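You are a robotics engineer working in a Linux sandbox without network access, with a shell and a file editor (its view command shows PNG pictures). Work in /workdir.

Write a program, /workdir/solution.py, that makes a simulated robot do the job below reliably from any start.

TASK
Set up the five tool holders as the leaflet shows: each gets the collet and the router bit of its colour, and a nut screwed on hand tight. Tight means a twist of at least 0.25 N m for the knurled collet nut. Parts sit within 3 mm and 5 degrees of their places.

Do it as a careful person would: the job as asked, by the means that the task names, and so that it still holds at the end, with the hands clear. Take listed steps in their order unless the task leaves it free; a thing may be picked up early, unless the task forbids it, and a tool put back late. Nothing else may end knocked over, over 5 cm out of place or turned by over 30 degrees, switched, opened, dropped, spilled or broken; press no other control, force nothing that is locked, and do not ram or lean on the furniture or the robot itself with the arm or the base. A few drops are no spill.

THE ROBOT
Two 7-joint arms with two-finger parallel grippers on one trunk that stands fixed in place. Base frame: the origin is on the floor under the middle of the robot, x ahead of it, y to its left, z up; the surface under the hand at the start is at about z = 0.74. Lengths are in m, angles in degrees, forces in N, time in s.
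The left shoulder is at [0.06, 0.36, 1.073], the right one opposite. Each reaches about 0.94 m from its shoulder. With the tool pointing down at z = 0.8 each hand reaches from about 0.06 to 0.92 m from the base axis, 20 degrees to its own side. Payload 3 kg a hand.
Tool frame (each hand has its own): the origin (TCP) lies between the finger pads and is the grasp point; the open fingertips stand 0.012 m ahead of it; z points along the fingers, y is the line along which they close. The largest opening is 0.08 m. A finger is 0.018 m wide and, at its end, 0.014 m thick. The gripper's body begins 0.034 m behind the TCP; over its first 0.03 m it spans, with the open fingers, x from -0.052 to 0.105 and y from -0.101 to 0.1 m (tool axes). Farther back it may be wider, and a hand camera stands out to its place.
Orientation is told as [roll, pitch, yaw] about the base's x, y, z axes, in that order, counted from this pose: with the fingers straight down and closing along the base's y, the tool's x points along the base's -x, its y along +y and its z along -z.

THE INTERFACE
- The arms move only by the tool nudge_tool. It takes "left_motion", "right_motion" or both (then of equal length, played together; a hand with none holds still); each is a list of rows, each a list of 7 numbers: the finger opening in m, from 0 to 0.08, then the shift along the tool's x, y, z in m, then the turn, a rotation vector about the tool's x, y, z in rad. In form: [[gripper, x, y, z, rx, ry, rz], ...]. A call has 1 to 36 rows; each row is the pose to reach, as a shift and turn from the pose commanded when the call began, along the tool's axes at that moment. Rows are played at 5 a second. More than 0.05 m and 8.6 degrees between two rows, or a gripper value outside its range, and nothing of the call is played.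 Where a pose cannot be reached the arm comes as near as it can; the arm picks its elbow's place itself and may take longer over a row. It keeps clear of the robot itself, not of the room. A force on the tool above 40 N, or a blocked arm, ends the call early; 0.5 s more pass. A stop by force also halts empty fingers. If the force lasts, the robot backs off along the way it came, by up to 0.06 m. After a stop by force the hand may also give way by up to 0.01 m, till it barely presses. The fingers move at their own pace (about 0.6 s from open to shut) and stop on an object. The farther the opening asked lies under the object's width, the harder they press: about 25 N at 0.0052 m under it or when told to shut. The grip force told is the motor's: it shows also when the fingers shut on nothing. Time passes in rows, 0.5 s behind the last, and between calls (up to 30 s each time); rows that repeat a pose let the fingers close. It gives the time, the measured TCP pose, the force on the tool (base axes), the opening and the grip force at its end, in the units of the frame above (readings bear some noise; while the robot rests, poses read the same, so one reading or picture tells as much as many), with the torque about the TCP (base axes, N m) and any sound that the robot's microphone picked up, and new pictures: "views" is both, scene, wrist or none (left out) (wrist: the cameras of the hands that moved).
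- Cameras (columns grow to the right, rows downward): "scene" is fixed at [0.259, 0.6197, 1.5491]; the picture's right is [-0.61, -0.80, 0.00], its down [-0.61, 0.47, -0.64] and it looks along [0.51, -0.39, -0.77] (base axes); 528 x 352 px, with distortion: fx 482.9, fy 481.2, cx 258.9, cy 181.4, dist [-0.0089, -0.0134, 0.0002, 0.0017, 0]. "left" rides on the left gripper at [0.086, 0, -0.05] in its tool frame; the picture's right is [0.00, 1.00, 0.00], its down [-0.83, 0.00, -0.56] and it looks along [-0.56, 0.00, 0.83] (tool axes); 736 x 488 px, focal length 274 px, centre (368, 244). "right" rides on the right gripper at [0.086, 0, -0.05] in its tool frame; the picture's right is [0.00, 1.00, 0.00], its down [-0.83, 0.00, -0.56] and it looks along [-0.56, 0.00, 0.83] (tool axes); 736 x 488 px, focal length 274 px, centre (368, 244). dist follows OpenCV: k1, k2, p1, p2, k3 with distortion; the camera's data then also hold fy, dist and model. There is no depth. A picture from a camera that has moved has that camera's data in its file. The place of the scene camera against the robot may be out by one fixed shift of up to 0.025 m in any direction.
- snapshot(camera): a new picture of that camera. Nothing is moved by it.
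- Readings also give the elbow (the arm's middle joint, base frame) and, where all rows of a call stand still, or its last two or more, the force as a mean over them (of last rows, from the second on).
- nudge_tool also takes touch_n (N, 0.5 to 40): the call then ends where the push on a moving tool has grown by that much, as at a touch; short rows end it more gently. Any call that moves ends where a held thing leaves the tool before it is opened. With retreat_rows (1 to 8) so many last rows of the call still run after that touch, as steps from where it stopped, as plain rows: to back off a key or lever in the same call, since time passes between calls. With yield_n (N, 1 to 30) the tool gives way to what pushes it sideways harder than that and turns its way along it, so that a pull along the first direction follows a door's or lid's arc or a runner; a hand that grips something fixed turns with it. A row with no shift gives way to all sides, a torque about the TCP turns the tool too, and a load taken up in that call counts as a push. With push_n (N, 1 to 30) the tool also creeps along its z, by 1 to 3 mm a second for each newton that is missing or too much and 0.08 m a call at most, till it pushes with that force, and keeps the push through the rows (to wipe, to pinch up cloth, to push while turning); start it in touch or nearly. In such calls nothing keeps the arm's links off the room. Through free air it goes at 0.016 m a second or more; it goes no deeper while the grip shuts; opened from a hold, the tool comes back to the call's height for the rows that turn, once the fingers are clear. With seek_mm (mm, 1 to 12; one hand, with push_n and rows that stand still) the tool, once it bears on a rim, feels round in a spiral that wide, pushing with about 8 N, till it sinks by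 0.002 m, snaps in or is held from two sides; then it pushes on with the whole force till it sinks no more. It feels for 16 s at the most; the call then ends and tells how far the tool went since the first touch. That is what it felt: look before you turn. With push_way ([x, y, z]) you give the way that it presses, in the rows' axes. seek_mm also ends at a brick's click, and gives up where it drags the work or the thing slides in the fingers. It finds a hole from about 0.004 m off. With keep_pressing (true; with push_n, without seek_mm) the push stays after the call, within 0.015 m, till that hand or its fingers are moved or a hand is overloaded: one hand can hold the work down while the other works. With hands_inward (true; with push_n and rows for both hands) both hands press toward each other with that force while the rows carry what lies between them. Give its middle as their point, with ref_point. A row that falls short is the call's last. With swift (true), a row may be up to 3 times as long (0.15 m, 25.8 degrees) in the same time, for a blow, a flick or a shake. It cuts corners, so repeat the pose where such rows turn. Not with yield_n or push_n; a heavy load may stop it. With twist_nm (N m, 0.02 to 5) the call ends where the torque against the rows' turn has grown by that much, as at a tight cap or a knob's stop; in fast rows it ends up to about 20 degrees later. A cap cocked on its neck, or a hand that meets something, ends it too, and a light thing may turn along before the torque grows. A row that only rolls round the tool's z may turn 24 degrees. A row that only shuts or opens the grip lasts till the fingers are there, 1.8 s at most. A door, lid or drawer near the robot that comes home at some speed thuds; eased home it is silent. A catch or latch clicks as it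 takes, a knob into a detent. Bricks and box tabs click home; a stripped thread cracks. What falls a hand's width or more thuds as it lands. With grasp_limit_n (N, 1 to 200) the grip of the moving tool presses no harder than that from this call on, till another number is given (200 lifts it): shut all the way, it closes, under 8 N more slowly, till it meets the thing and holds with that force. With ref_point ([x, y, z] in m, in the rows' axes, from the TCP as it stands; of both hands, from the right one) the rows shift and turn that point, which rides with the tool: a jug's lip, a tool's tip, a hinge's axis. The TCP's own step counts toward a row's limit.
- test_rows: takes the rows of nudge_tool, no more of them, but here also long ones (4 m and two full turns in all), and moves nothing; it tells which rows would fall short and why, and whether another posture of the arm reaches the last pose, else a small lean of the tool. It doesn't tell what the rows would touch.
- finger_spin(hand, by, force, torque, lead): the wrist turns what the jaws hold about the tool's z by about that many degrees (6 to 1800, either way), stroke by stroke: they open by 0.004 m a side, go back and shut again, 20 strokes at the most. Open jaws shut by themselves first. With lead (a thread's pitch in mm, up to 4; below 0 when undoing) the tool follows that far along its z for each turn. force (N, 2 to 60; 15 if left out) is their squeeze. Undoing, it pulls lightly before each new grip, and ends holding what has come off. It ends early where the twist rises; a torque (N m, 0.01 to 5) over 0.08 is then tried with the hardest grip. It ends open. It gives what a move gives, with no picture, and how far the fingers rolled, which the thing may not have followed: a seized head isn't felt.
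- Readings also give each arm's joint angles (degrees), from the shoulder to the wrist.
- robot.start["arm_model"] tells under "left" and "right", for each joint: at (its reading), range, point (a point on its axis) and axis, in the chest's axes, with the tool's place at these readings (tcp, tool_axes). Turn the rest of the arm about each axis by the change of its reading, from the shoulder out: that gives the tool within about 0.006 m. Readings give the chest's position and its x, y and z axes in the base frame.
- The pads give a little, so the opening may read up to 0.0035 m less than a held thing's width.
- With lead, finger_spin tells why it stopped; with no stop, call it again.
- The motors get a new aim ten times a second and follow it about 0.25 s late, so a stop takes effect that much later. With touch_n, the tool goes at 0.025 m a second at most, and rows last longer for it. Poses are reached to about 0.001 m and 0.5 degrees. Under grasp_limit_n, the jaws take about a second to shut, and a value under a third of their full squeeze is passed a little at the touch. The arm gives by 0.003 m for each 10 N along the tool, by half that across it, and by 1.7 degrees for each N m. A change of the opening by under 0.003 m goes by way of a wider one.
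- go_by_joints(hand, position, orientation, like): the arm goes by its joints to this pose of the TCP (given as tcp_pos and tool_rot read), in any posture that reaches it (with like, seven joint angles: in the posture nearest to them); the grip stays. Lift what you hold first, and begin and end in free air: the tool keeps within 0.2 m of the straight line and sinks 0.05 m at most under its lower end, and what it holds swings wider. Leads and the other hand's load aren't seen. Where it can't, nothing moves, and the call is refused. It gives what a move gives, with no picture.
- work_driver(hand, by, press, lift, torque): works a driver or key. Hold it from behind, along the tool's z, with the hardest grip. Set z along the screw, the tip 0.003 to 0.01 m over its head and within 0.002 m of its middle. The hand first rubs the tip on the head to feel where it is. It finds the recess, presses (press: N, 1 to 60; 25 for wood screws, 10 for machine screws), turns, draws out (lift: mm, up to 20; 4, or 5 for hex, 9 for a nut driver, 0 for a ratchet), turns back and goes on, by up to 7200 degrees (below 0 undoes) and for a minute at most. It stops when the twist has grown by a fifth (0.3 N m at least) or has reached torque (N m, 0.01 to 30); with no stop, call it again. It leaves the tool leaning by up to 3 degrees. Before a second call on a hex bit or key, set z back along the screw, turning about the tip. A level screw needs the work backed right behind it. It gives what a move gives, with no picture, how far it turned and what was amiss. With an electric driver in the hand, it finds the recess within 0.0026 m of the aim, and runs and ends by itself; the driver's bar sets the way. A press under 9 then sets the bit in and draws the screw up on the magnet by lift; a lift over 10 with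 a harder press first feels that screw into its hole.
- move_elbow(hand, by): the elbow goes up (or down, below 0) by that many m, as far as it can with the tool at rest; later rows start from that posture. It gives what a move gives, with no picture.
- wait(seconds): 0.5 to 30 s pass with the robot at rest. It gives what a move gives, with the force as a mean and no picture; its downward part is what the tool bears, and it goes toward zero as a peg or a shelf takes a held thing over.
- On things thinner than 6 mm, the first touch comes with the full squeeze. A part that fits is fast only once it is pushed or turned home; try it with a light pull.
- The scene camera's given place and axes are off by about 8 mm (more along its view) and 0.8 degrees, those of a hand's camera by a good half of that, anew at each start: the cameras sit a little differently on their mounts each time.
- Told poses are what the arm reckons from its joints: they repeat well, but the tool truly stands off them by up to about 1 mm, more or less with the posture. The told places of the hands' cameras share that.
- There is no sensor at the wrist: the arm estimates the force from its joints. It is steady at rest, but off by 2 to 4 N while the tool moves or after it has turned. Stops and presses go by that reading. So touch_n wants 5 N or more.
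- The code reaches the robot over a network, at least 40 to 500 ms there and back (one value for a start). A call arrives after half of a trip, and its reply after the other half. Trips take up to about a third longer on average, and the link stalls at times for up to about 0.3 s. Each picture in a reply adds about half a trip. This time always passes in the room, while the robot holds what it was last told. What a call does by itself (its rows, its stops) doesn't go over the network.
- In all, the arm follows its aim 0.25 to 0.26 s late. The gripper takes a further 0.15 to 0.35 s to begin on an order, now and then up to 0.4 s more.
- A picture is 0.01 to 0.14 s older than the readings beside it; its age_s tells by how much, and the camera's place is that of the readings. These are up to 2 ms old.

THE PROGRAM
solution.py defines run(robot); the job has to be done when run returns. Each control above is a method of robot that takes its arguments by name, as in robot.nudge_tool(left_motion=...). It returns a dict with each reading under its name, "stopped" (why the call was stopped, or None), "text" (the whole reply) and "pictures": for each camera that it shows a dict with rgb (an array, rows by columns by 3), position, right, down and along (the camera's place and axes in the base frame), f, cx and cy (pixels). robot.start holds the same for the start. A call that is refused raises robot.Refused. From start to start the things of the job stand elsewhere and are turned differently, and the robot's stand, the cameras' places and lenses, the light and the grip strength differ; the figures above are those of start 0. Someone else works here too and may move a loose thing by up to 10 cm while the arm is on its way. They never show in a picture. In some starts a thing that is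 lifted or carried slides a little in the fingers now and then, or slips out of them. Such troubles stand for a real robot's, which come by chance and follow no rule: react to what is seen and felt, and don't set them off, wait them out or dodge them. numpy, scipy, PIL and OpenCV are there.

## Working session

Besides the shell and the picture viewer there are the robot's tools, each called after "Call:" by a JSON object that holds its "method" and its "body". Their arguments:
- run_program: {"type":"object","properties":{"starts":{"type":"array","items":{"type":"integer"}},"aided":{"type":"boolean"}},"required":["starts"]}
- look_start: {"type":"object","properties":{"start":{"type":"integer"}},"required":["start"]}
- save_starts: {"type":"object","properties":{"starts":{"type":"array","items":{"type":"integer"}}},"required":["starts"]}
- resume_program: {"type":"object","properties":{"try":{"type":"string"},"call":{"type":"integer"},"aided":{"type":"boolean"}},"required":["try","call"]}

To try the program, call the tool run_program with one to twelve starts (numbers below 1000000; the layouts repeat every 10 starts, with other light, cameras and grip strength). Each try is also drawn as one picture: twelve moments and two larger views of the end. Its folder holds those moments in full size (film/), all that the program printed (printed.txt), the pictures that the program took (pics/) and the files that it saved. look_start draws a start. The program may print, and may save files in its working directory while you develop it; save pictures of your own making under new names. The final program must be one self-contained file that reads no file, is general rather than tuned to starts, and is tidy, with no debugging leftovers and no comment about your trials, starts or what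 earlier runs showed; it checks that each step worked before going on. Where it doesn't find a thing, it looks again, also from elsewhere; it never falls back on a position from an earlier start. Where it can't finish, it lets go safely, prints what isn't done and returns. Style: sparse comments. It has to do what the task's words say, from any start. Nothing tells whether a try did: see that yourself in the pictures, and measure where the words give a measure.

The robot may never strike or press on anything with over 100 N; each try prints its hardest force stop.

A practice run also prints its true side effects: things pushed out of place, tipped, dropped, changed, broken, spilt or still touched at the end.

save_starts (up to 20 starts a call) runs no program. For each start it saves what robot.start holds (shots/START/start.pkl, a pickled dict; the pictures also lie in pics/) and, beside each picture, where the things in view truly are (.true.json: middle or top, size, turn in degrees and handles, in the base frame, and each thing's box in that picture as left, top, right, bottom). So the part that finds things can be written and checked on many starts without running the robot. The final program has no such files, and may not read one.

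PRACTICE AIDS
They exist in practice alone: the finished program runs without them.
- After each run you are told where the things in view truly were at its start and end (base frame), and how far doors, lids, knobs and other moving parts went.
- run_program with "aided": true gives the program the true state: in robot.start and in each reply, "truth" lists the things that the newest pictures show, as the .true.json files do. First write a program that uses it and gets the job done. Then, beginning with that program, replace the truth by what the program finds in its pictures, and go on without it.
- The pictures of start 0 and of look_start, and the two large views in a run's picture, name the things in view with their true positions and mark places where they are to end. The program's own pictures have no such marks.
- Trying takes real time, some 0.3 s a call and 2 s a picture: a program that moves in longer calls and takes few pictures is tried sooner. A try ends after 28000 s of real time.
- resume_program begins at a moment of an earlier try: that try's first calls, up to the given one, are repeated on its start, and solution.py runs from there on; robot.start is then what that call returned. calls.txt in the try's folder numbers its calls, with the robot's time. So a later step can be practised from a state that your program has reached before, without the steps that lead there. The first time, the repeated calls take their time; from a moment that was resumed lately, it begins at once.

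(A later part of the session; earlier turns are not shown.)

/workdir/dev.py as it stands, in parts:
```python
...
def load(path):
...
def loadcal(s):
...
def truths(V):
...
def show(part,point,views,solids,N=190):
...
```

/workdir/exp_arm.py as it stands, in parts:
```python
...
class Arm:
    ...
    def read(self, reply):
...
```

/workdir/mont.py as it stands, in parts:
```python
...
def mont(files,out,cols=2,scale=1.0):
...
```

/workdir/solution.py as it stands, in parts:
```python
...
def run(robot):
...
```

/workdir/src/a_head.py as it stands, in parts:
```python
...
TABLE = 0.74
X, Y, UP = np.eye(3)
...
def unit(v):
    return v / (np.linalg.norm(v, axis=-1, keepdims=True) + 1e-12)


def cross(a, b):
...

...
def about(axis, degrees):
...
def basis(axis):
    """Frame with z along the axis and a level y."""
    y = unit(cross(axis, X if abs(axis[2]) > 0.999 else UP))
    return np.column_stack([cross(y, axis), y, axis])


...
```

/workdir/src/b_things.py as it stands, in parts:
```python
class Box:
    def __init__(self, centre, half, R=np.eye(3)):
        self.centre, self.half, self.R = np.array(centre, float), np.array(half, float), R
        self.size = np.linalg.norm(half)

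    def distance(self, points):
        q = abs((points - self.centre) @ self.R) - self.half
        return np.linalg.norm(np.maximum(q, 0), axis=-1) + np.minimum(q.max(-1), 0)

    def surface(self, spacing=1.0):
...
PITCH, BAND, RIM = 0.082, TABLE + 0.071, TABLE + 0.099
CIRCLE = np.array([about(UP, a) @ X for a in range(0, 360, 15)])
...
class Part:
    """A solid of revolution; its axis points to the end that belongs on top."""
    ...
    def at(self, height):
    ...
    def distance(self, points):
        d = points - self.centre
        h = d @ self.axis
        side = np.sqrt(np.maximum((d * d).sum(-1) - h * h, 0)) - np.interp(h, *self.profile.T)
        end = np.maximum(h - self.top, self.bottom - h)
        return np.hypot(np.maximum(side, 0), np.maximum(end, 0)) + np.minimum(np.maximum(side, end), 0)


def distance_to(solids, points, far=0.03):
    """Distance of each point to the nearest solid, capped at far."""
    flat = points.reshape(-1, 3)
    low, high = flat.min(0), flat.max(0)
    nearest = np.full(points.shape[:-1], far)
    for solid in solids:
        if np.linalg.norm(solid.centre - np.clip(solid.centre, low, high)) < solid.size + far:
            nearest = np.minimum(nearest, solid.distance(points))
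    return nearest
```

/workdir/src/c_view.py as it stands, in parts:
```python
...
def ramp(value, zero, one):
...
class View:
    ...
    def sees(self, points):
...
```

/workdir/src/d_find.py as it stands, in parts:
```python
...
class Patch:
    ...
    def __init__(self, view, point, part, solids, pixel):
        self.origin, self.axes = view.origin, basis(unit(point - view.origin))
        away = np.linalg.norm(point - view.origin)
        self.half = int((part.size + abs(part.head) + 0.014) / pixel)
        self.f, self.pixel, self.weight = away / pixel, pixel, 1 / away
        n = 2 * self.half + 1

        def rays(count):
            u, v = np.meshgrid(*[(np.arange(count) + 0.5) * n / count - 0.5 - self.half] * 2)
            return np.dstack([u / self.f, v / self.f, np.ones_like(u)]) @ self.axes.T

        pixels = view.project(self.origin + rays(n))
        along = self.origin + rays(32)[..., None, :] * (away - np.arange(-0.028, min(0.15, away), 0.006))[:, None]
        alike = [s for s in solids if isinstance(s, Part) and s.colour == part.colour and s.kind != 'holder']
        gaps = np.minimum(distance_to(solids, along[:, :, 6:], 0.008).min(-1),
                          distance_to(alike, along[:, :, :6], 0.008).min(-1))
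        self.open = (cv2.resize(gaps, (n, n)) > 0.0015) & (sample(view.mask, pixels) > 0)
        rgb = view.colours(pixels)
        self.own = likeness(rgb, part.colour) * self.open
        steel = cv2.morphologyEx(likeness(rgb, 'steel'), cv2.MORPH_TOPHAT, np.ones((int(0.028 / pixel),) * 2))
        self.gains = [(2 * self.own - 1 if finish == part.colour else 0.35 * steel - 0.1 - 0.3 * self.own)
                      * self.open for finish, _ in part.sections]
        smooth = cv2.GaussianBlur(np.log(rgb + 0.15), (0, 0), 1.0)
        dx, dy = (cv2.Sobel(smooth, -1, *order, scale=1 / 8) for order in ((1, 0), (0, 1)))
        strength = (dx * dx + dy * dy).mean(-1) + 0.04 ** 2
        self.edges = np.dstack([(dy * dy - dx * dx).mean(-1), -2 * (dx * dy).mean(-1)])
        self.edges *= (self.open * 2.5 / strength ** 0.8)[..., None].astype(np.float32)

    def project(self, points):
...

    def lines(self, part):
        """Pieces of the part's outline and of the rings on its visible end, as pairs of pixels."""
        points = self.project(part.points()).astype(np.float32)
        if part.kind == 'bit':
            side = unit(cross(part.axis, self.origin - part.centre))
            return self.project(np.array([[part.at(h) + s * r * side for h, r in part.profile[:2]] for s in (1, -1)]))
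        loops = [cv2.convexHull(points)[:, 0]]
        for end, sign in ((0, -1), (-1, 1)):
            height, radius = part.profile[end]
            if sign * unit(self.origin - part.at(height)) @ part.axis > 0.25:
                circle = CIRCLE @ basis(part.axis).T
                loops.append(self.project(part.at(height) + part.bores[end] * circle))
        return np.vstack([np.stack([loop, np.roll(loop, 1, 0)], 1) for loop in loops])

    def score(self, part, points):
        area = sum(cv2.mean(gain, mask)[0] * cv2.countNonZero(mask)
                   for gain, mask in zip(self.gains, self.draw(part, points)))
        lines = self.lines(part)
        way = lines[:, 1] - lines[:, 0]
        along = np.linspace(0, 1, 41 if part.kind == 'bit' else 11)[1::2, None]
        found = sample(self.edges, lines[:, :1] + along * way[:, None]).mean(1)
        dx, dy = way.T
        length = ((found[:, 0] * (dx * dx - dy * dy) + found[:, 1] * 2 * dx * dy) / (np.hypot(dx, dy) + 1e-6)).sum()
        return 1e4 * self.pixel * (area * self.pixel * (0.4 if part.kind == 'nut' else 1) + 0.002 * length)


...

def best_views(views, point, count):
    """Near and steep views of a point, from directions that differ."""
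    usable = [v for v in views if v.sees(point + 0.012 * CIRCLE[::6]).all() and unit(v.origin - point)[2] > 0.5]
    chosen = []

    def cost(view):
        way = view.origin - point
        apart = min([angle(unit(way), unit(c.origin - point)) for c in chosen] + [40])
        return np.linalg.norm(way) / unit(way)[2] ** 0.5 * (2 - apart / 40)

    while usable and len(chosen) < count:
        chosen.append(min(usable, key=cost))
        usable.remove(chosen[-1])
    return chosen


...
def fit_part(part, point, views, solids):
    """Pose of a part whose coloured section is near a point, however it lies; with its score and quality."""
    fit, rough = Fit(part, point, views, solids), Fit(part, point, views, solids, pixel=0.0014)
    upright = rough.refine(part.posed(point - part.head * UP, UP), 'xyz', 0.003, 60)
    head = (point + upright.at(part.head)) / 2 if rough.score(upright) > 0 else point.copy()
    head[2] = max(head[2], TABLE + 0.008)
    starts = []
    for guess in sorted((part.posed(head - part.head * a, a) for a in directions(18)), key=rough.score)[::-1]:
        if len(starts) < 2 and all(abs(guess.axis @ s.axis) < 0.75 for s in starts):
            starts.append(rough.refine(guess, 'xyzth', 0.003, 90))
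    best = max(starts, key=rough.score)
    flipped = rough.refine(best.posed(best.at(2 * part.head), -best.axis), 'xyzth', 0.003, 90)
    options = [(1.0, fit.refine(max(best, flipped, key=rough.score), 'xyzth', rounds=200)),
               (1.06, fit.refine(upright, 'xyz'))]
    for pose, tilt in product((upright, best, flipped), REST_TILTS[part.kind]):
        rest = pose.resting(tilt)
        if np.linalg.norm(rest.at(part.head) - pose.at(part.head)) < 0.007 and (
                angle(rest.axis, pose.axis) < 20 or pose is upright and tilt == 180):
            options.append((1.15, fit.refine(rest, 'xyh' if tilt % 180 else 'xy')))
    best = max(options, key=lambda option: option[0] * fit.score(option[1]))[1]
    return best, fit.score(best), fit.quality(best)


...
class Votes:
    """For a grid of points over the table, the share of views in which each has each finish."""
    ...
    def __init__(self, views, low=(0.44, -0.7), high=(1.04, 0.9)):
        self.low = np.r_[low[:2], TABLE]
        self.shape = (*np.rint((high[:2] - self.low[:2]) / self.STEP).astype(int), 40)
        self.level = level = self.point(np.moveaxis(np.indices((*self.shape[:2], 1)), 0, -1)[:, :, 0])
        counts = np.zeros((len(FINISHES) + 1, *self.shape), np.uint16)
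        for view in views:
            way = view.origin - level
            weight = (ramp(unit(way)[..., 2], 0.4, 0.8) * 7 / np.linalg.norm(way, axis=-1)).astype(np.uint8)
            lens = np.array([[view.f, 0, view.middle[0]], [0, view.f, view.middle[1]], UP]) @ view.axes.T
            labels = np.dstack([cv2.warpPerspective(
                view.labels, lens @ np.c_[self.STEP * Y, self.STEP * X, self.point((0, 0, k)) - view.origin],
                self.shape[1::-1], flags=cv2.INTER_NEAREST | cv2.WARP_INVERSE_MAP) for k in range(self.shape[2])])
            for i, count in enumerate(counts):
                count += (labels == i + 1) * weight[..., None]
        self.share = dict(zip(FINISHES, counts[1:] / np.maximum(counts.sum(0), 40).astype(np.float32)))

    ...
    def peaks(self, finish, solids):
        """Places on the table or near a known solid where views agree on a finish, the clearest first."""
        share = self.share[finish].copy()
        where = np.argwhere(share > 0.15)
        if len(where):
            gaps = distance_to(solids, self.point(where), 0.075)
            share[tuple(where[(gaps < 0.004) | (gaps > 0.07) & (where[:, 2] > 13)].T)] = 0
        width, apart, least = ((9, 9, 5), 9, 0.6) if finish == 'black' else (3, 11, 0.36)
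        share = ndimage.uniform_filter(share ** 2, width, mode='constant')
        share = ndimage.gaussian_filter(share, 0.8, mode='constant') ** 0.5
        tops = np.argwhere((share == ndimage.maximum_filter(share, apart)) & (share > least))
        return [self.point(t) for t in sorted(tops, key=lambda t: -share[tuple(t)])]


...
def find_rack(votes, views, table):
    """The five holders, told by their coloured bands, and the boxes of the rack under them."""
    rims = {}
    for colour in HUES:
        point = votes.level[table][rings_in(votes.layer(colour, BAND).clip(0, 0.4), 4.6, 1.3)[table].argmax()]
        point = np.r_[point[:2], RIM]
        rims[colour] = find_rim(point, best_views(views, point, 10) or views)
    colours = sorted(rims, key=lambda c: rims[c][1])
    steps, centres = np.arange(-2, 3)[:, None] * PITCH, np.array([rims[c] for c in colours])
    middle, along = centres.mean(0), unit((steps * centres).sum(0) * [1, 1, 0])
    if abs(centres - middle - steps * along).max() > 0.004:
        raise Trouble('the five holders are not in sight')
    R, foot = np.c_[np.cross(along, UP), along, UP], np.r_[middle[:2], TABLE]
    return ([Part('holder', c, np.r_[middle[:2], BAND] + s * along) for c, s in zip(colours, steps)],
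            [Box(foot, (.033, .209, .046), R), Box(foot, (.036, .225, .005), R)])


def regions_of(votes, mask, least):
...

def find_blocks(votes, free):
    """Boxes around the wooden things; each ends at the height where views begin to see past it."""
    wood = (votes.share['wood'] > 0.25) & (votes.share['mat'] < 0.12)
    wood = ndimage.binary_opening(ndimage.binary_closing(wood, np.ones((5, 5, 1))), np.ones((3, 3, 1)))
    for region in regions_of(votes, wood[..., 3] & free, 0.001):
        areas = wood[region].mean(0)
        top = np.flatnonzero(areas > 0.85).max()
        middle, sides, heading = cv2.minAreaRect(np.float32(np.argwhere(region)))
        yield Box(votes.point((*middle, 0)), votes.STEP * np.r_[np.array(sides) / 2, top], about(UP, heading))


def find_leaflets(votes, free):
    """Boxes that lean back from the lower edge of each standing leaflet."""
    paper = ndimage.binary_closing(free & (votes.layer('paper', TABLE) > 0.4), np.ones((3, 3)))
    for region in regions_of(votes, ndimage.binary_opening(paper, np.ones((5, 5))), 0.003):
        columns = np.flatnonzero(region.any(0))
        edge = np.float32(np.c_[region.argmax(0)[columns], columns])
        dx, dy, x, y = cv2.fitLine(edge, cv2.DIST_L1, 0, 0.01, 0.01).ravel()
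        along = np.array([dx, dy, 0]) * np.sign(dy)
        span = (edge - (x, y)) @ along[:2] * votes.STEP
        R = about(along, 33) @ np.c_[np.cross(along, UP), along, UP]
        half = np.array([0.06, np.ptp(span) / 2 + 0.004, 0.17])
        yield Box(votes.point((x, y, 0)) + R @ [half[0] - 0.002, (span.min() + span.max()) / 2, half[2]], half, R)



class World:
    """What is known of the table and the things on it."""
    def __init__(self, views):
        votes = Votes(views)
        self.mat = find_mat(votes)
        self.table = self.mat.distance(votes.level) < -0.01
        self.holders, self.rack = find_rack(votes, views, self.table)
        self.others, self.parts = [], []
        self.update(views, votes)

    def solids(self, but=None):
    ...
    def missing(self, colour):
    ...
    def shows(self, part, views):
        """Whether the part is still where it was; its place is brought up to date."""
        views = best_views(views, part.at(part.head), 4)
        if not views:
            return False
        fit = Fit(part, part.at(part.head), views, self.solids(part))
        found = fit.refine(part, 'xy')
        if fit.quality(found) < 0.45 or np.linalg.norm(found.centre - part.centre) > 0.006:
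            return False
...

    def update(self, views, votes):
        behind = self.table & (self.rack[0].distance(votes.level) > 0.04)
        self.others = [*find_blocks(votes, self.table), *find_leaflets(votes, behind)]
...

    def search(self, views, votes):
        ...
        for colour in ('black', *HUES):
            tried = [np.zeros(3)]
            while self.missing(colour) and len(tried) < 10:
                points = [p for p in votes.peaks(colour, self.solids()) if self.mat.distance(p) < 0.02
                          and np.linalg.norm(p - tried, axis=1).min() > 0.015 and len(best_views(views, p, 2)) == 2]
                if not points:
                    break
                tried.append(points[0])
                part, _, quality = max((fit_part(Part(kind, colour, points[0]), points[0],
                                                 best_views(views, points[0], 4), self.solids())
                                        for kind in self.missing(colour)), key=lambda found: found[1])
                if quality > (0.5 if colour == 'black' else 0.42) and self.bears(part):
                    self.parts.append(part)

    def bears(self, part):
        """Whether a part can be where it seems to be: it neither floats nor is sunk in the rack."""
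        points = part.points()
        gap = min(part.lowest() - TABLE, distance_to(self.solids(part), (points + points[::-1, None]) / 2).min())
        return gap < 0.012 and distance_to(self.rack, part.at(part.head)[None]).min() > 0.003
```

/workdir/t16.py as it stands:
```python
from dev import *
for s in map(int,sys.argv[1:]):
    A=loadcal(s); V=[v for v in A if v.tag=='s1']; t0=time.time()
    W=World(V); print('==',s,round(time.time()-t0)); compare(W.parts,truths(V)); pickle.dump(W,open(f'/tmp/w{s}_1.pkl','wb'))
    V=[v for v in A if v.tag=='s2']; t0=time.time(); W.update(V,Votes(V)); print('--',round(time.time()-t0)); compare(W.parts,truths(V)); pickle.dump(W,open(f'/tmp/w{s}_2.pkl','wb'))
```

```bash
cd /workdir && export OPENBLAS_NUM_THREADS=1; sed -i 's/REST_TILTS/RESTS/' src/d_find.py
python t16.py 20 21 22 23 > /tmp/a.txt 2>&1 & python t16.py 25 28 29 > /tmp/b.txt 2>&1; wait; cat /tmp/a.txt /tmp/b.txt
```

```text
== 20 66
   {'nut': (5, 0.7), 'collet': (5, 1.1), 'bit': (5, 1.1)}
-- 26
   {'nut': (5, 0.6), 'collet': (5, 1.2), 'bit': (4, 1.1)}
== 21 77
  off green collet [0.617 0.462 0.761] 30 true [0.613, 0.468, 0.76] 0 [ 4.2 -5.5  0.8]
   {'nut': (5, 1.3), 'bit': (5, 1.4), 'collet': (4, 1.3)}
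-- 62
  missed pointed router bit [0.63, -0.099, 0.748] 87
   {'nut': (5, 1.6), 'collet': (5, 2.4), 'bit': (2, 1.9)}
== 22 65
   {'nut': (5, 1.6), 'collet': (5, 1.9), 'bit': (5, 1.8)}
-- 40
  off black nut [0.642 0.189 0.753] 180 true [0.638, 0.188, 0.753] 180 [3.8 0.7 0. ]
  off red bit [ 0.667 -0.065  0.746] 92 true [0.667, -0.066, 0.745] 88 [0.2 1.  1.2]
  off yellow collet [0.649 0.119 0.763] 0 true [0.65, 0.119, 0.76] 0 [-1.1 -0.1  2.9]
  off green bit [ 0.71  -0.016  0.802] 104 true [0.714, -0.021, 0.796] 89 [-4.1  5.1  5.8]
   {'nut': (4, 1.5), 'collet': (4, 1.4), 'bit': (3, 1.2)}
== 23 64
   {'nut': (5, 0.7), 'collet': (5, 0.7), 'bit': (5, 0.9)}
-- 42
  missed knurled collet nut [1.273, -0.513, 0.764] 90
   {'nut': (3, 0.5), 'collet': (5, 0.7), 'bit': (4, 1.2)}
== 25 63
   {'nut': (5, 1.0), 'collet': (5, 0.9), 'bit': (5, 1.4)}
-- 26
  off red bit [ 0.709 -0.074  0.776] 77 true [0.711, -0.077, 0.779] 87 [-2.4  2.6 -2.9]
   {'nut': (5, 0.7), 'collet': (5, 0.5), 'bit': (4, 1.7)}
== 28 80
   {'nut': (5, 1.0), 'collet': (5, 1.3), 'bit': (5, 1.9)}
-- 44
   {'nut': (5, 0.9), 'collet': (5, 0.9), 'bit': (5, 2.1)}
== 29 71
   {'nut': (5, 1.7), 'collet': (5, 1.7), 'bit': (5, 0.9)}
-- 36
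  off yellow bit [0.679 0.264 0.782] 103 true [0.545, 0.043, 0.746] 88 [134.3 221.3  35.6]
  missed ball nose router bit [0.656, -0.067, 0.747] 88
   {'nut': (5, 1.8), 'collet': (5, 1.8), 'bit': (4, 1.3)}
```

```bash
cd /workdir && export OPENBLAS_NUM_THREADS=1; cat > t17.py <<'EOF'
from dev import *
ims=[]
for s,c,p in ((21,'blue',[0.63, -0.099, 0.748]),(29,'yellow',[0.656, -0.067, 0.747]),(29,'yellow',[0.679,0.264,0.782]),(22,'green',[0.714, -0.021, 0.796])):
    V=[v for v in loadcal(s) if v.tag=='s2']; W=pickle.load(open(f'/tmp/w{s}_2.pkl','rb')); p=np.array(p)
    b=([q for q in W.parts if q.kind=='bit' and q.colour==c]+[Part('bit',c,p)])[0]
    vo=Votes(V); print(s,[(q,vo.share[c][tuple(np.rint((q-vo.low)/.004).astype(int))]) for q in vo.peaks(c,W.solids(b))])
    ims+=show(b,p,best_views(V,p,4),W.solids(b))
mont(ims,'v/a.png',8,1)
EOF
python t17.py & 
cat > t19.py <<'EOF'
from dev import *
import cProfile,pstats
V=[v for v in loadcal(20) if v.tag=='s1']
cProfile.run('World(V)','/tmp/p');pstats.Stats('/tmp/p').sort_stats('cumtime').print_stats(22)
EOF
python t19.py | cut -c1-150 | tail -28; wait
```

```text
21 [(array([0.784, 0.064, 0.792]), np.float32(0.6318681)), (array([0.58 , 0.7  , 0.784]), np.float32(0.54761904))]
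29 [(array([0.808, 0.216, 0.788]), np.float32(0.74825174)), (array([0.676, 0.284, 0.788]), np.float32(0.45689654))]
29 [(array([0.808, 0.216, 0.788]), np.float32(0.74825174)), (array([0.676, 0.284, 0.788]), np.float32(0.45689654))]
22 [(array([ 0.676, -0.036,  0.8  ]), np.float32(0.9476744)), (array([0.824, 0.328, 0.788]), np.float32(0.432))]
   Ordered by: cumulative time
   List reduced from 325 to 22 due to restriction <22>

   ncalls  tottime  percall  cumtime  percall filename:lineno(function)
        1    0.000    0.000   69.946   69.946 {built-in method builtins.exec}
        1    0.001    0.001   69.946   69.946 <string>:1(<module>)
        1    0.001    0.001   69.945   69.945 /workdir/src/d_find.py:276(__init__)
        1    0.000    0.000   61.482   61.482 /workdir/src/d_find.py:303(update)
        1    0.014    0.014   61.235   61.235 /workdir/src/d_find.py:309(search)
 12706/15    0.015    0.000   46.881    3.125 {built-in method builtins.max}
       35    0.002    0.000   46.881    1.339 /workdir/src/d_find.py:319(<genexpr>)
       20    0.009    0.000   46.793    2.340 /workdir/src/d_find.py:135(fit_part)
    12611    0.277    0.000   38.479    0.003 /workdir/src/d_find.py:83(score)
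    50444    3.174    0.000   37.202    0.001 /workdir/src/d_find.py:64(score)
      157    0.010    0.000   32.120    0.205 /workdir/src/d_find.py:98(refine)
     9714    0.084    0.000   31.228    0.003 /workdir/src/d_find.py:109(<lambda>)
    50444    2.602    0.000   15.745    0.000 /workdir/src/d_find.py:50(lines)
       15    0.331    0.022   14.045    0.936 /workdir/src/d_find.py:186(peaks)
      365    0.289    0.001   12.954    0.035 /workdir/src/b_things.py:104(distance_to)
      672    2.741    0.004    8.349    0.012 /workdir/src/b_things.py:7(distance)
      510    0.012    0.000    8.170    0.016 {built-in method builtins.sorted}
        1    1.914    1.914    8.029    8.029 /workdir/src/d_find.py:164(__init__)
   316623    7.508    0.000    7.508    0.000 {method 'reduce' of 'numpy.ufunc' objects}
```

View /workdir/v/a.png

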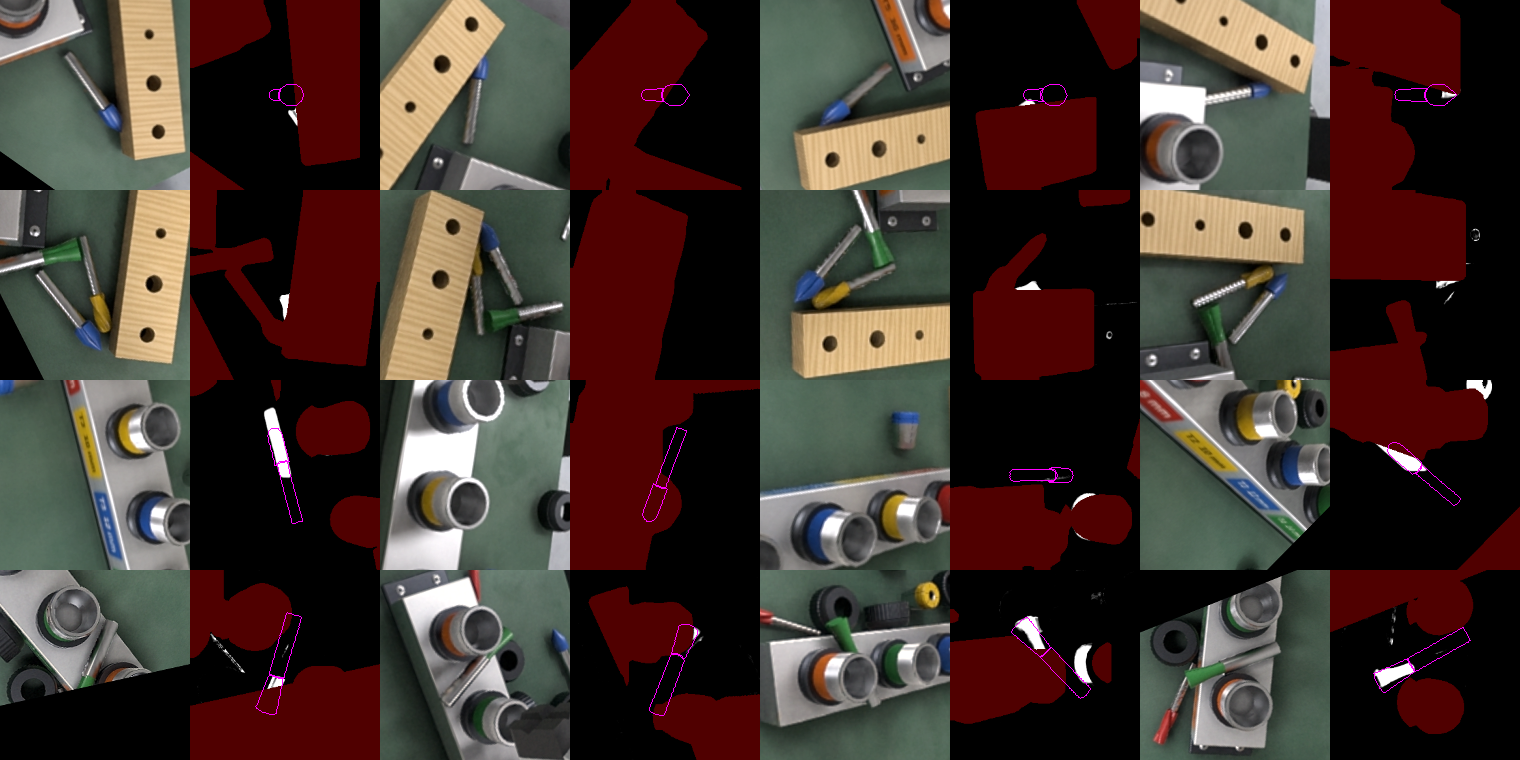

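```bash
cd /workdir && export OPENBLAS_NUM_THREADS=1; python - <<'EOF'
s=open('src/b_things.py').read()
s=s.replace('''    def __init__(self, centre, half, R=np.eye(3)):
        self.centre, self.half, self.R = np.array(centre, float), np.array(half, float), R
        self.size = np.linalg.norm(half)

    def distance(self, points):
        q = abs((points - self.centre) @ self.R) - self.half
        return np.linalg.norm(np.maximum(q, 0), axis=-1) + np.minimum(q.max(-1), 0)
''','''    kind = 'box'

    def __init__(self, centre, half, R=np.eye(3), colour=None):
        self.centre, self.half, self.R = np.array(centre, float), np.array(half, float), R
        self.size, self.colour = np.linalg.norm(half), colour

    def distance(self, points):
        q = abs(self.R.T @ (points - self.centre).T) - self.half[:, None]
        return np.sqrt((np.maximum(q, 0) ** 2).sum(0)) + np.minimum(q.max(0), 0)
''')
s=s.replace("(d * d).sum(-1) - h * h","(d * d) @ np.ones(3) - h * h")
a=s.index("    flat = points.reshape(-1, 3)")
s=s[:a]+'''    flat = points.reshape(-1, 3)
    x, y = flat[:, 0].copy(), flat[:, 1].copy()
    nearest = np.full(len(flat), far)
    for solid in solids:
        reach = solid.size + far
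        near = np.flatnonzero((abs(x - solid.centre[0]) < reach) & (abs(y - solid.centre[1]) < reach))
        if len(near):
            nearest[near] = np.minimum(nearest[near], solid.distance(flat[near]))
    return nearest.reshape(points.shape[:-1])
'''
open('src/b_things.py','w').write(s)
s=open('src/a_head.py').read()
s=s.replace("    return v / (np.linalg.norm(v, axis=-1, keepdims=True) + 1e-12)","    return v / ((v @ v) ** 0.5 + 1e-12)")
s=s.replace("np.column_stack([cross(y, axis), y, axis])","np.array([cross(y, axis), y, axis]).T")
open('src/a_head.py','w').write(s)
s=open('src/d_find.py').read()
s=s.replace('''            way = view.origin - level
            weight = (ramp(unit(way)[..., 2], 0.4, 0.8) * 7 / np.linalg.norm(way, axis=-1)).astype(np.uint8)''','''            away = np.linalg.norm(view.origin - level, axis=-1)
            weight = (ramp((view.origin[2] - TABLE) / away, 0.4, 0.8) * 7 / away).astype(np.uint8)''')
s=s.replace("if isinstance(s, Part) and s.colour == part.colour","if s.colour == part.colour")
s=s.replace('''    return ([Part('holder', c, np.r_[middle[:2], BAND] + s * along) for c, s in zip(colours, steps)],
            [Box(foot, (.033, .209, .046), R), Box(foot, (.036, .225, .005), R)])''','''    labels = [Box(foot + R @ (-.031, s, .027), (.002, .036, .013), R, c) for c, s in zip(colours, steps[:, 0])]
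    return ([Part('holder', c, np.r_[middle[:2], BAND] + s * along) for c, s in zip(colours, steps)],
            [Box(foot, (.033, .209, .046), R), Box(foot, (.036, .225, .005), R), *labels])''')
a=s.index("def find_blocks"); b=s.index("def find_leaflets")
s=s[:a]+'''def find_blocks(votes, table):
    """Boxes around the wooden things; each ends at the height where views begin to see past it."""
    wood = (votes.share['wood'] > 0.25) & (votes.share['mat'] < 0.12)
    wood = ndimage.binary_opening(ndimage.binary_closing(wood, np.ones((5, 5, 1))), np.ones((3, 3, 1)))
    for region in regions_of(votes, wood[..., 3] & table, 0.001):
        top = np.flatnonzero(wood[region].mean(0) > 0.85).max()
        cells = np.argwhere(ndimage.binary_dilation(region, iterations=3))
        face = ndimage.grey_closing(votes.share['wood'][..., top], 7)[tuple(cells.T)]
        face -= 0.72 * np.percentile(face, 80)

        def box(x):
            return Box(votes.point((*x[:2], 0)), votes.STEP * np.r_[x[2:4] / 2, top], about(UP, x[4]))

        start = np.hstack(cv2.minAreaRect(np.float32(np.argwhere(region))))
        yield box(minimize(lambda x: face @ np.tanh(box(x).distance(votes.level[tuple(cells.T)]) / 0.002), start,
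                           method='Nelder-Mead', options=dict(initial_simplex=start - np.eye(6, 5), xatol=0.1)).x)


'''+s[b:]
s=s.replace("self.table = self.mat.distance(votes.level) < -0.01","self.table = distance_to([self.mat], votes.level) < -0.01")
s=s.replace("(self.rack[0].distance(votes.level) > 0.04)","(distance_to(self.rack, votes.level, 0.05) > 0.04)")
s=s.replace("self.mat.distance(p) < 0.02","distance_to([self.mat], p) < 0.02")
s=s.replace("distance_to(self.rack, part.at(part.head)[None]).min() > 0.003","distance_to(self.rack, part.at(part.head)) > 0.003")
s=s.replace('''def best_views(views, point, count):
    """Near and steep views of a point, from directions that differ."""
    usable = [v for v in views if v.sees(point + 0.012 * CIRCLE[::6]).all() and unit(v.origin - point)[2] > 0.5]
''','''def in_sight(point, origin, solids):
    way = unit(origin - point)
    return way[2] > 0.5 and distance_to(solids, point + np.arange(0.01, 0.15, 0.006)[:, None] * way).min() > 0


def best_views(views, point, count, solids=()):
    """Near, steep and clear views of a point, from directions that differ."""
    usable = [v for v in views if v.sees(point + 0.012 * CIRCLE[::6]).all() and in_sight(point, v.origin, solids)]
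''')
s=s.replace("views = best_views(views, part.at(part.head), 4)","views = best_views(views, part.at(part.head), 4, self.solids(part))")
a=s.index("            tried = [np.zeros(3)]"); b=s.index("    def bears")
s=s[:a]+'''            tried = [np.zeros(3)]
            while self.missing(colour) and len(tried) < 12:
                point = next((p for p in votes.peaks(colour, self.solids()) if distance_to([self.mat], p) < 0.02
                              and np.linalg.norm(p - tried, axis=1).min() > 0.015), None)
                if point is None:
                    break
                tried.append(point)
                chosen = best_views(views, point, 4, self.solids())
                if len(chosen) > 1:
                    part, _, quality = max((fit_part(Part(kind, colour, point), point, chosen, self.solids())
                                            for kind in self.missing(colour)), key=lambda found: found[1])
                    if quality > (0.5 if colour == 'black' else 0.42) and self.bears(part):
                        self.parts.append(part)

'''+s[b:]
s=s.replace("(3, 11, 0.36)","(3, 11, 0.25)").replace("9, 0.6) if","9, 0.55) if")
s=s.replace('''    def lines(self, part):
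        """Pieces of the part's outline and of the rings on its visible end, as pairs of pixels."""
        points = self.project(part.points()).astype(np.float32)
''','''    def lines(self, part, points):
        """Pieces of the part's outline and of the bore in its visible end, as pairs of pixels."""
''').replace("loops = [cv2.convexHull(points)[:, 0]]","loops = [cv2.convexHull(np.float32(self.project(points)))[:, 0]]").replace("lines = self.lines(part)","lines = self.lines(part, points)")
s=s.replace("            height, radius = part.profile[end]\n","            height = part.profile[end, 0]\n")
s=s.replace("np.vstack([np.stack([loop, np.roll(loop, 1, 0)], 1) for loop in loops])","np.concatenate([loop[np.arange(len(loop))[:, None] - (0, 1)] for loop in loops])")
open('src/d_find.py','w').write(s)
EOF
sed -i 's/compare(W.parts,truths(V)); pickle.dump(W,open(f.\/tmp\/w{s}_\([12]\)/compare(W.parts,truths(V)); blocks(W,V); pickle.dump(W,open(f'"'"'\/tmp\/w{s}_\1/' t16.py
cat >> dev.py <<'EOF'
def blocks(W,V):
    for t in truths(V):
        if 'block' in t['name']:
            b=min(W.others,key=lambda b:np.linalg.norm(b.centre-t['centre']))
            print('    ',t['name'][:6],((b.centre-t['centre'])[:2]*1e3).round(),(b.half*[2e3,2e3,1e3]).round(),((np.degrees(np.arctan2(b.R[1,0],b.R[0,0]))-t['yaw']+45)%90-45).round(1),end='')
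    print()
EOF
python t16.py 20 21 22 23 > /tmp/a.txt 2>&1 & python t16.py 25 28 29 > /tmp/b.txt 2>&1; wait; cat /tmp/a.txt /tmp/b.txt
```

```text
== 20 48
   {'nut': (5, 0.7), 'collet': (5, 1.1), 'bit': (5, 1.1)}
     collet [-0.  1.] [ 52. 242.  20.] 0.1     router [1. 1.] [ 52. 219.  32.] -0.3     large  [-127.  -84.] [ 23. 205.  32.] 0.4
-- 35
   {'nut': (5, 0.6), 'collet': (5, 1.2), 'bit': (4, 1.0)}
     collet [-0. -1.] [ 52. 240.  20.] 0.1     router [-0.  0.] [ 56. 223.  28.] -0.3     large  [-126.  -84.] [ 23. 205.  32.] 0.4
== 21 44
  off green collet [0.617 0.462 0.761] 31 true [0.613, 0.468, 0.76] 0 [ 4.5 -5.8  0.8]
   {'nut': (5, 1.3), 'bit': (5, 1.4), 'collet': (4, 1.3)}
     collet [1. 1.] [238.  51.  20.] 0.7     router [1. 1.] [ 51. 219.  32.] -0.7     large  [-127.  -86.] [210.  23.  32.] 0.4
-- 32
  off red bit [0.675 0.252 0.801] 133 true [0.637, 0.091, 0.749] 88 [ 38.  161.2  52.1]
  off yellow bit [0.705 0.215 0.791] 77 true [0.637, 0.091, 0.749] 88 [ 67.8 123.7  42.4]
   {'nut': (5, 1.6), 'collet': (5, 2.4), 'bit': (3, 1.9)}
     collet [1. 2.] [239.  51.  20.] 0.4     router [1. 0.] [ 53. 221.  32.] -0.1     large  [-126.  -85.] [ 24. 209.  32.] 0.2
== 22 45
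   {'nut': (5, 1.6), 'collet': (5, 1.9), 'bit': (5, 1.8)}
     collet [-2. -1.] [ 52. 239.  20.] 0.0     router [-1.  2.] [216.  49.  36.] 0.4     large  [-124.  -83.] [ 23. 219.  24.] -0.0
-- 26
  off black nut [0.642 0.189 0.753] 180 true [0.638, 0.188, 0.753] 180 [3.8 0.7 0. ]
  off red bit [ 0.667 -0.065  0.746] 92 true [0.667, -0.066, 0.745] 88 [0.2 1.  1.2]
  off yellow collet [0.649 0.119 0.763] 0 true [0.65, 0.119, 0.76] 0 [-1.1 -0.1  2.9]
  off green bit [ 0.709 -0.016  0.802] 105 true [0.714, -0.021, 0.796] 89 [-4.6  4.6  5.7]
   {'nut': (4, 1.5), 'collet': (4, 1.4), 'bit': (3, 1.2)}
     collet [-2. -1.] [ 52. 239.  20.] 0.0     router [-2.  2.] [216.  49.  36.] 0.4     large  [-125.  -84.] [ 26. 210.  28.] 0.0
== 23 38
   {'nut': (5, 0.7), 'collet': (5, 0.7), 'bit': (5, 0.9)}
     collet [-0.  1.] [ 52. 239.  20.] 0.0     router [-1.  1.] [ 52. 219.  32.] 0.0     large  [-126.  -84.] [ 23. 213.  28.] 0.2
-- 28
  missed knurled collet nut [1.273, -0.513, 0.764] 90
   {'nut': (3, 0.5), 'collet': (5, 0.7), 'bit': (4, 1.2)}
     collet [-0.  1.] [ 53. 239.  20.] -0.1     router [-1.  1.] [ 54. 220.  32.] 0.0     large  [-126.  -84.] [ 23. 207.  32.] 0.3
== 25 51
   {'nut': (5, 1.0), 'collet': (5, 0.9), 'bit': (5, 1.4)}
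     collet [-1. -1.] [ 52. 240.  20.] -0.0     router [-1.  2.] [ 52. 222.  32.] 0.1     large  [-125.  -85.] [ 24. 209.  28.] 0.1
-- 26
   {'nut': (5, 0.7), 'collet': (5, 0.5), 'bit': (5, 1.8)}
     collet [-0. -1.] [ 52. 242.  20.] 0.0     router [-1.  1.] [222.  52.  32.] 0.4     large  [-125.  -85.] [ 24. 210.  28.] 0.1
== 28 45
   {'nut': (5, 1.0), 'collet': (5, 1.3), 'bit': (5, 1.9)}
     collet [ 0. -1.] [ 52. 242.  20.] 0.0     router [0. 0.] [ 53. 220.  32.] -0.1     large  [-155.   26.] [ 21. 188.  20.] -0.0
-- 21
   {'nut': (5, 0.9), 'collet': (5, 0.9), 'bit': (5, 2.1)}
     collet [ 1. -1.] [ 52. 240.  20.] 0.0     router [-0.  0.] [ 53. 221.  32.] -0.2     large  [-155.   26.] [ 21. 188.  20.] -0.0
== 29 43
   {'nut': (5, 1.7), 'collet': (5, 1.7), 'bit': (5, 0.9)}
     collet [2. 2.] [239.  51.  20.] 0.2     router [1. 1.] [ 52. 220.  32.] -0.1     large  [-123.  -85.] [ 24. 213.  28.] -0.0
-- 32
   {'nut': (5, 1.8), 'collet': (5, 1.8), 'bit': (5, 1.9)}
     collet [0. 1.] [ 55. 242.  16.] 0.0     router [1. 2.] [ 53. 221.  32.] 0.2     large  [-125.  -85.] [ 24. 209.  28.] 0.1
```

```bash
cd /workdir && ls runs | tr '\n' ' '; python - <<'EOF'
import pickle
d=pickle.load(open('/workdir/shots/3/start.pkl','rb'))
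print([k for k in d]); print([(j['at'],j['range']) for j in d['arm_model']['left']['joints']] if 'joints' in d['arm_model']['left'] else d['arm_model']['left'].keys())
EOF
grep -l -i "test_rows" runs/*/calls.txt | head; grep -h -i -E "would|fall short" runs/*/log.txt runs/*/printed.txt 2>/dev/null | cut -c1-400 | head -5; grep -h " w 0.0[0-3]" runs/016_start28/log.txt | awk '{for(i=1;i<=NF;i++) if($i=="w") print $(i+1)}' | uniq | tr '\n' ' '
```

```text
002_start1 003_start0 004_start0 004_start1 004_start6 004_start7 005_start0 006_start0 007_start0 008_start0 009_start0 010_start0 011_start0 012_start1 012_start12 012_start2 012_start3 012_start4 012_start5 012_start6 012_start7 012_start8 012_start9 013_start7 014_start0 015_start0 016_start20 016_start21 016_start22 016_start23 016_start24 016_start25 016_start26 016_start27 016_start28 016_start29 ['stopped', 'text', 'clock', 'left_tcp_pos', 'left_tool_rot', 'left_force', 'left_wrist_torque', 'left_width', 'left_finger_force', 'left_joint angles', 'left_elbow', 'right_tcp_pos', 'right_tool_rot', 'right_force', 'right_wrist_torque', 'right_width', 'right_finger_force', 'right_joint angles', 'right_elbow', 'chest position', 'chest axes', 'pictures', 'arm_model']
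dict_keys(['at', 'range', 'point', 'axis', 'slides', 'tcp', 'tool_axes'])
0.0322 0.0113 0.0307 0.0386 0.0183 0.018 0.0177 0.0304 
```

```bash
cd /workdir && for r in 008 009 010 011; do ls runs/${r}_*/ | tr '\n' ' '; echo; done; f=$(grep -l -i "twist" runs/*/log.txt runs/*/printed.txt | tail -1); echo $f; tail -25 $f | cut -c1-330
```

```text
calls.txt film film.png log.pkl log.txt pics printed.txt solution.py 
calls.txt film film.png log.pkl log.txt pics printed.txt solution.py 
calls.txt film film.png log.pkl log.txt pics printed.txt solution.py 
calls.txt film film.png log.pkl log.txt pics printed.txt solution.py 
runs/007_start0/log.txt
[('collet', [0.72, 0.242, 0.832], 0, -99.0), ('knurled collet nut', [0.72, 0.242, 0.847], 0, 63.0)]
left finger_spin {'hand': 'left', 'by': 120, 'lead': 1.5, 'torque': 0.35} [0.7204 0.2419 0.8541] [0.1, -0.1, -120.5] 0.0749 [ 3.4  0.6 -0.5] [-0.14  0.13 -0.02] 153.5 ['fingers rolled: 120.0', 'strokes: 3']
[('collet', [0.72, 0.242, 0.832], 0, -99.0), ('knurled collet nut', [0.72, 0.242, 0.847], 0, -57.0)]
left finger_spin {'hand': 'left', 'by': 120, 'lead': 1.5, 'torque': 0.35} [0.7205 0.2419 0.8534] [-0.4, -0.3, -120.1] 0.0749 [ 3.   0.7 -2. ] [-0.14 -0.04  0.02] 171.1 ['fingers rolled: 120.0', 'strokes: 3']
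[('collet', [0.72, 0.242, 0.832], 0, -99.0), ('knurled collet nut', [0.72, 0.242, 0.846], 0, -177.0)]
left finger_spin {'hand': 'left', 'by': 120, 'lead': 1.5, 'torque': 0.35} [0.7207 0.2421 0.8529] [-0.2, 0.0, -120.3] 0.0749 [ 3.8 -0.8 -1. ] [-0.02  0.14  0.  ] 188.9 ['fingers rolled: 120.0', 'strokes: 3']
[('collet', [0.72, 0.242, 0.832], 0, -99.0), ('knurled collet nut', [0.72, 0.242, 0.846], 0, 63.0)]
left finger_spin {'hand': 'left', 'by': 120, 'lead': 1.5, 'torque': 0.35} [0.7204 0.2421 0.8526] [-0.4, -0.1, -120.6] 0.0749 [ 3.1  0.8 -0.7] [-0.15  0.12 -0.04] 206.2 ['fingers rolled: 120.0', 'strokes: 3']
[('collet', [0.72, 0.242, 0.832], 0, -99.0), ('knurled collet nut', [0.72, 0.242, 0.845], 0, -57.0)]
left finger_spin {'hand': 'left', 'by': 120, 'lead': 1.5, 'torque': 0.35} [0.7202 0.2417 0.8522] [-0.8, -0.1, -120.7] 0.0749 [ 3.6  1.2 -0.8] [-0.06  0.08 -0.09] 224.6 ['fingers rolled: 120.0', 'strokes: 3']
[('collet', [0.72, 0.242, 0.832], 0, -99.0), ('knurled collet nut', [0.72, 0.242, 0.845], 0, -177.0)]
left finger_spin {'hand': 'left', 'by': 120, 'lead': 1.5, 'torque': 0.35} [0.7201 0.2412 0.8521] [-0.8, -0.4, -120.8] 0.0747 [4.1 1.7 0. ] [-0.2   0.12 -0.05] 242.5 ['fingers rolled: 120.0', 'strokes: 3']
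[('collet', [0.72, 0.242, 0.832], 0, -99.0), ('knurled collet nut', [0.72, 0.242, 0.844], 0, 64.0)]
left finger_spin {'hand': 'left', 'by': 120, 'lead': 1.5, 'torque': 0.35} [0.7206 0.2418 0.8511] [-1.3, -0.4, -121.2] 0.0747 [ 4.8 -0.6 -0.6] [0.05 0.13 0.  ] 260.1 ['fingers rolled: 120.0', 'strokes: 3']
[('collet', [0.72, 0.242, 0.832], 0, -99.0), ('knurled collet nut', [0.72, 0.242, 0.844], 0, -55.0)]
left finger_spin {'hand': 'left', 'by': 120, 'lead': 1.5, 'torque': 0.35} [0.7205 0.2414 0.8508] [-1.7, -0.7, -121.3] 0.0754 [ 3.3  1.5 -0.7] [-0.29  0.05  0.07] 278.0 ['fingers rolled: 120.0', 'strokes: 3']
[('collet', [0.72, 0.242, 0.832], 0, -99.0), ('knurled collet nut', [0.72, 0.242, 0.843], 0, -172.0)]
left finger_spin {'hand': 'left', 'by': 120, 'lead': 1.5, 'torque': 0.35} [0.7204 0.2416 0.8507] [0.0, -1.9, 148.6] 0.0745 [ 3.4  1.2 -1.4] [-0.2  -0.03  0.01] 294.6 ['fingers rolled: 64.0', 'strokes: 3', 'stopped: the twist at the wrist rose to the torque asked for']
[('collet', [0.72, 0.242, 0.832], 0, -99.0), ('knurled collet nut', [0.72, 0.242, 0.843], 0, 105.0)]
left finger_spin {'hand': 'left', 'by': 120, 'lead': 1.5, 'torque': 0.35} [0.72   0.2421 0.852 ] [0.3, -1.7, 148.9] 0.0735 [ 2.6  0.7 -0.9] [-0.15 -0.03  0.08] 320.9 ['fingers rolled: 120.0', 'strokes: 2']
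[('collet', [0.72, 0.242, 0.832], 0, -99.0), ('knurled collet nut', [0.72, 0.242, 0.843], 0, 102.0)]
left finger_spin {'hand': 'left', 'by': 120, 'lead': 1.5, 'torque': 0.35} [0.7196 0.2415 0.8528] [-0.1, -0.9, -165.5] 0.0737 [ 3.3 -0.1 -1.1] [-0.05  0.06  0.02] 367.3 ['fingers rolled: 120.0', 'strokes: 5']
[('collet', [0.72, 0.242, 0.832], 0, -99.0), ('knurled collet nut', [0.72, 0.242, 0.843], 0, 101.0)]
left finger_spin {'hand': 'left', 'by': 120, 'lead': 1.5, 'torque': 0.35} [0.7188 0.2418 0.8536] [-0.1, -1.2, -165.1] 0.0747 [2.3 1.4 0.2] [-0.22 -0.09 -0.03] 387.4 ['fingers rolled: 120.0', 'strokes: 2']
[('collet', [0.72, 0.242, 0.832], 0, -99.0), ('knurled collet nut', [0.72, 0.242, 0.843], 0, 100.0)]
```

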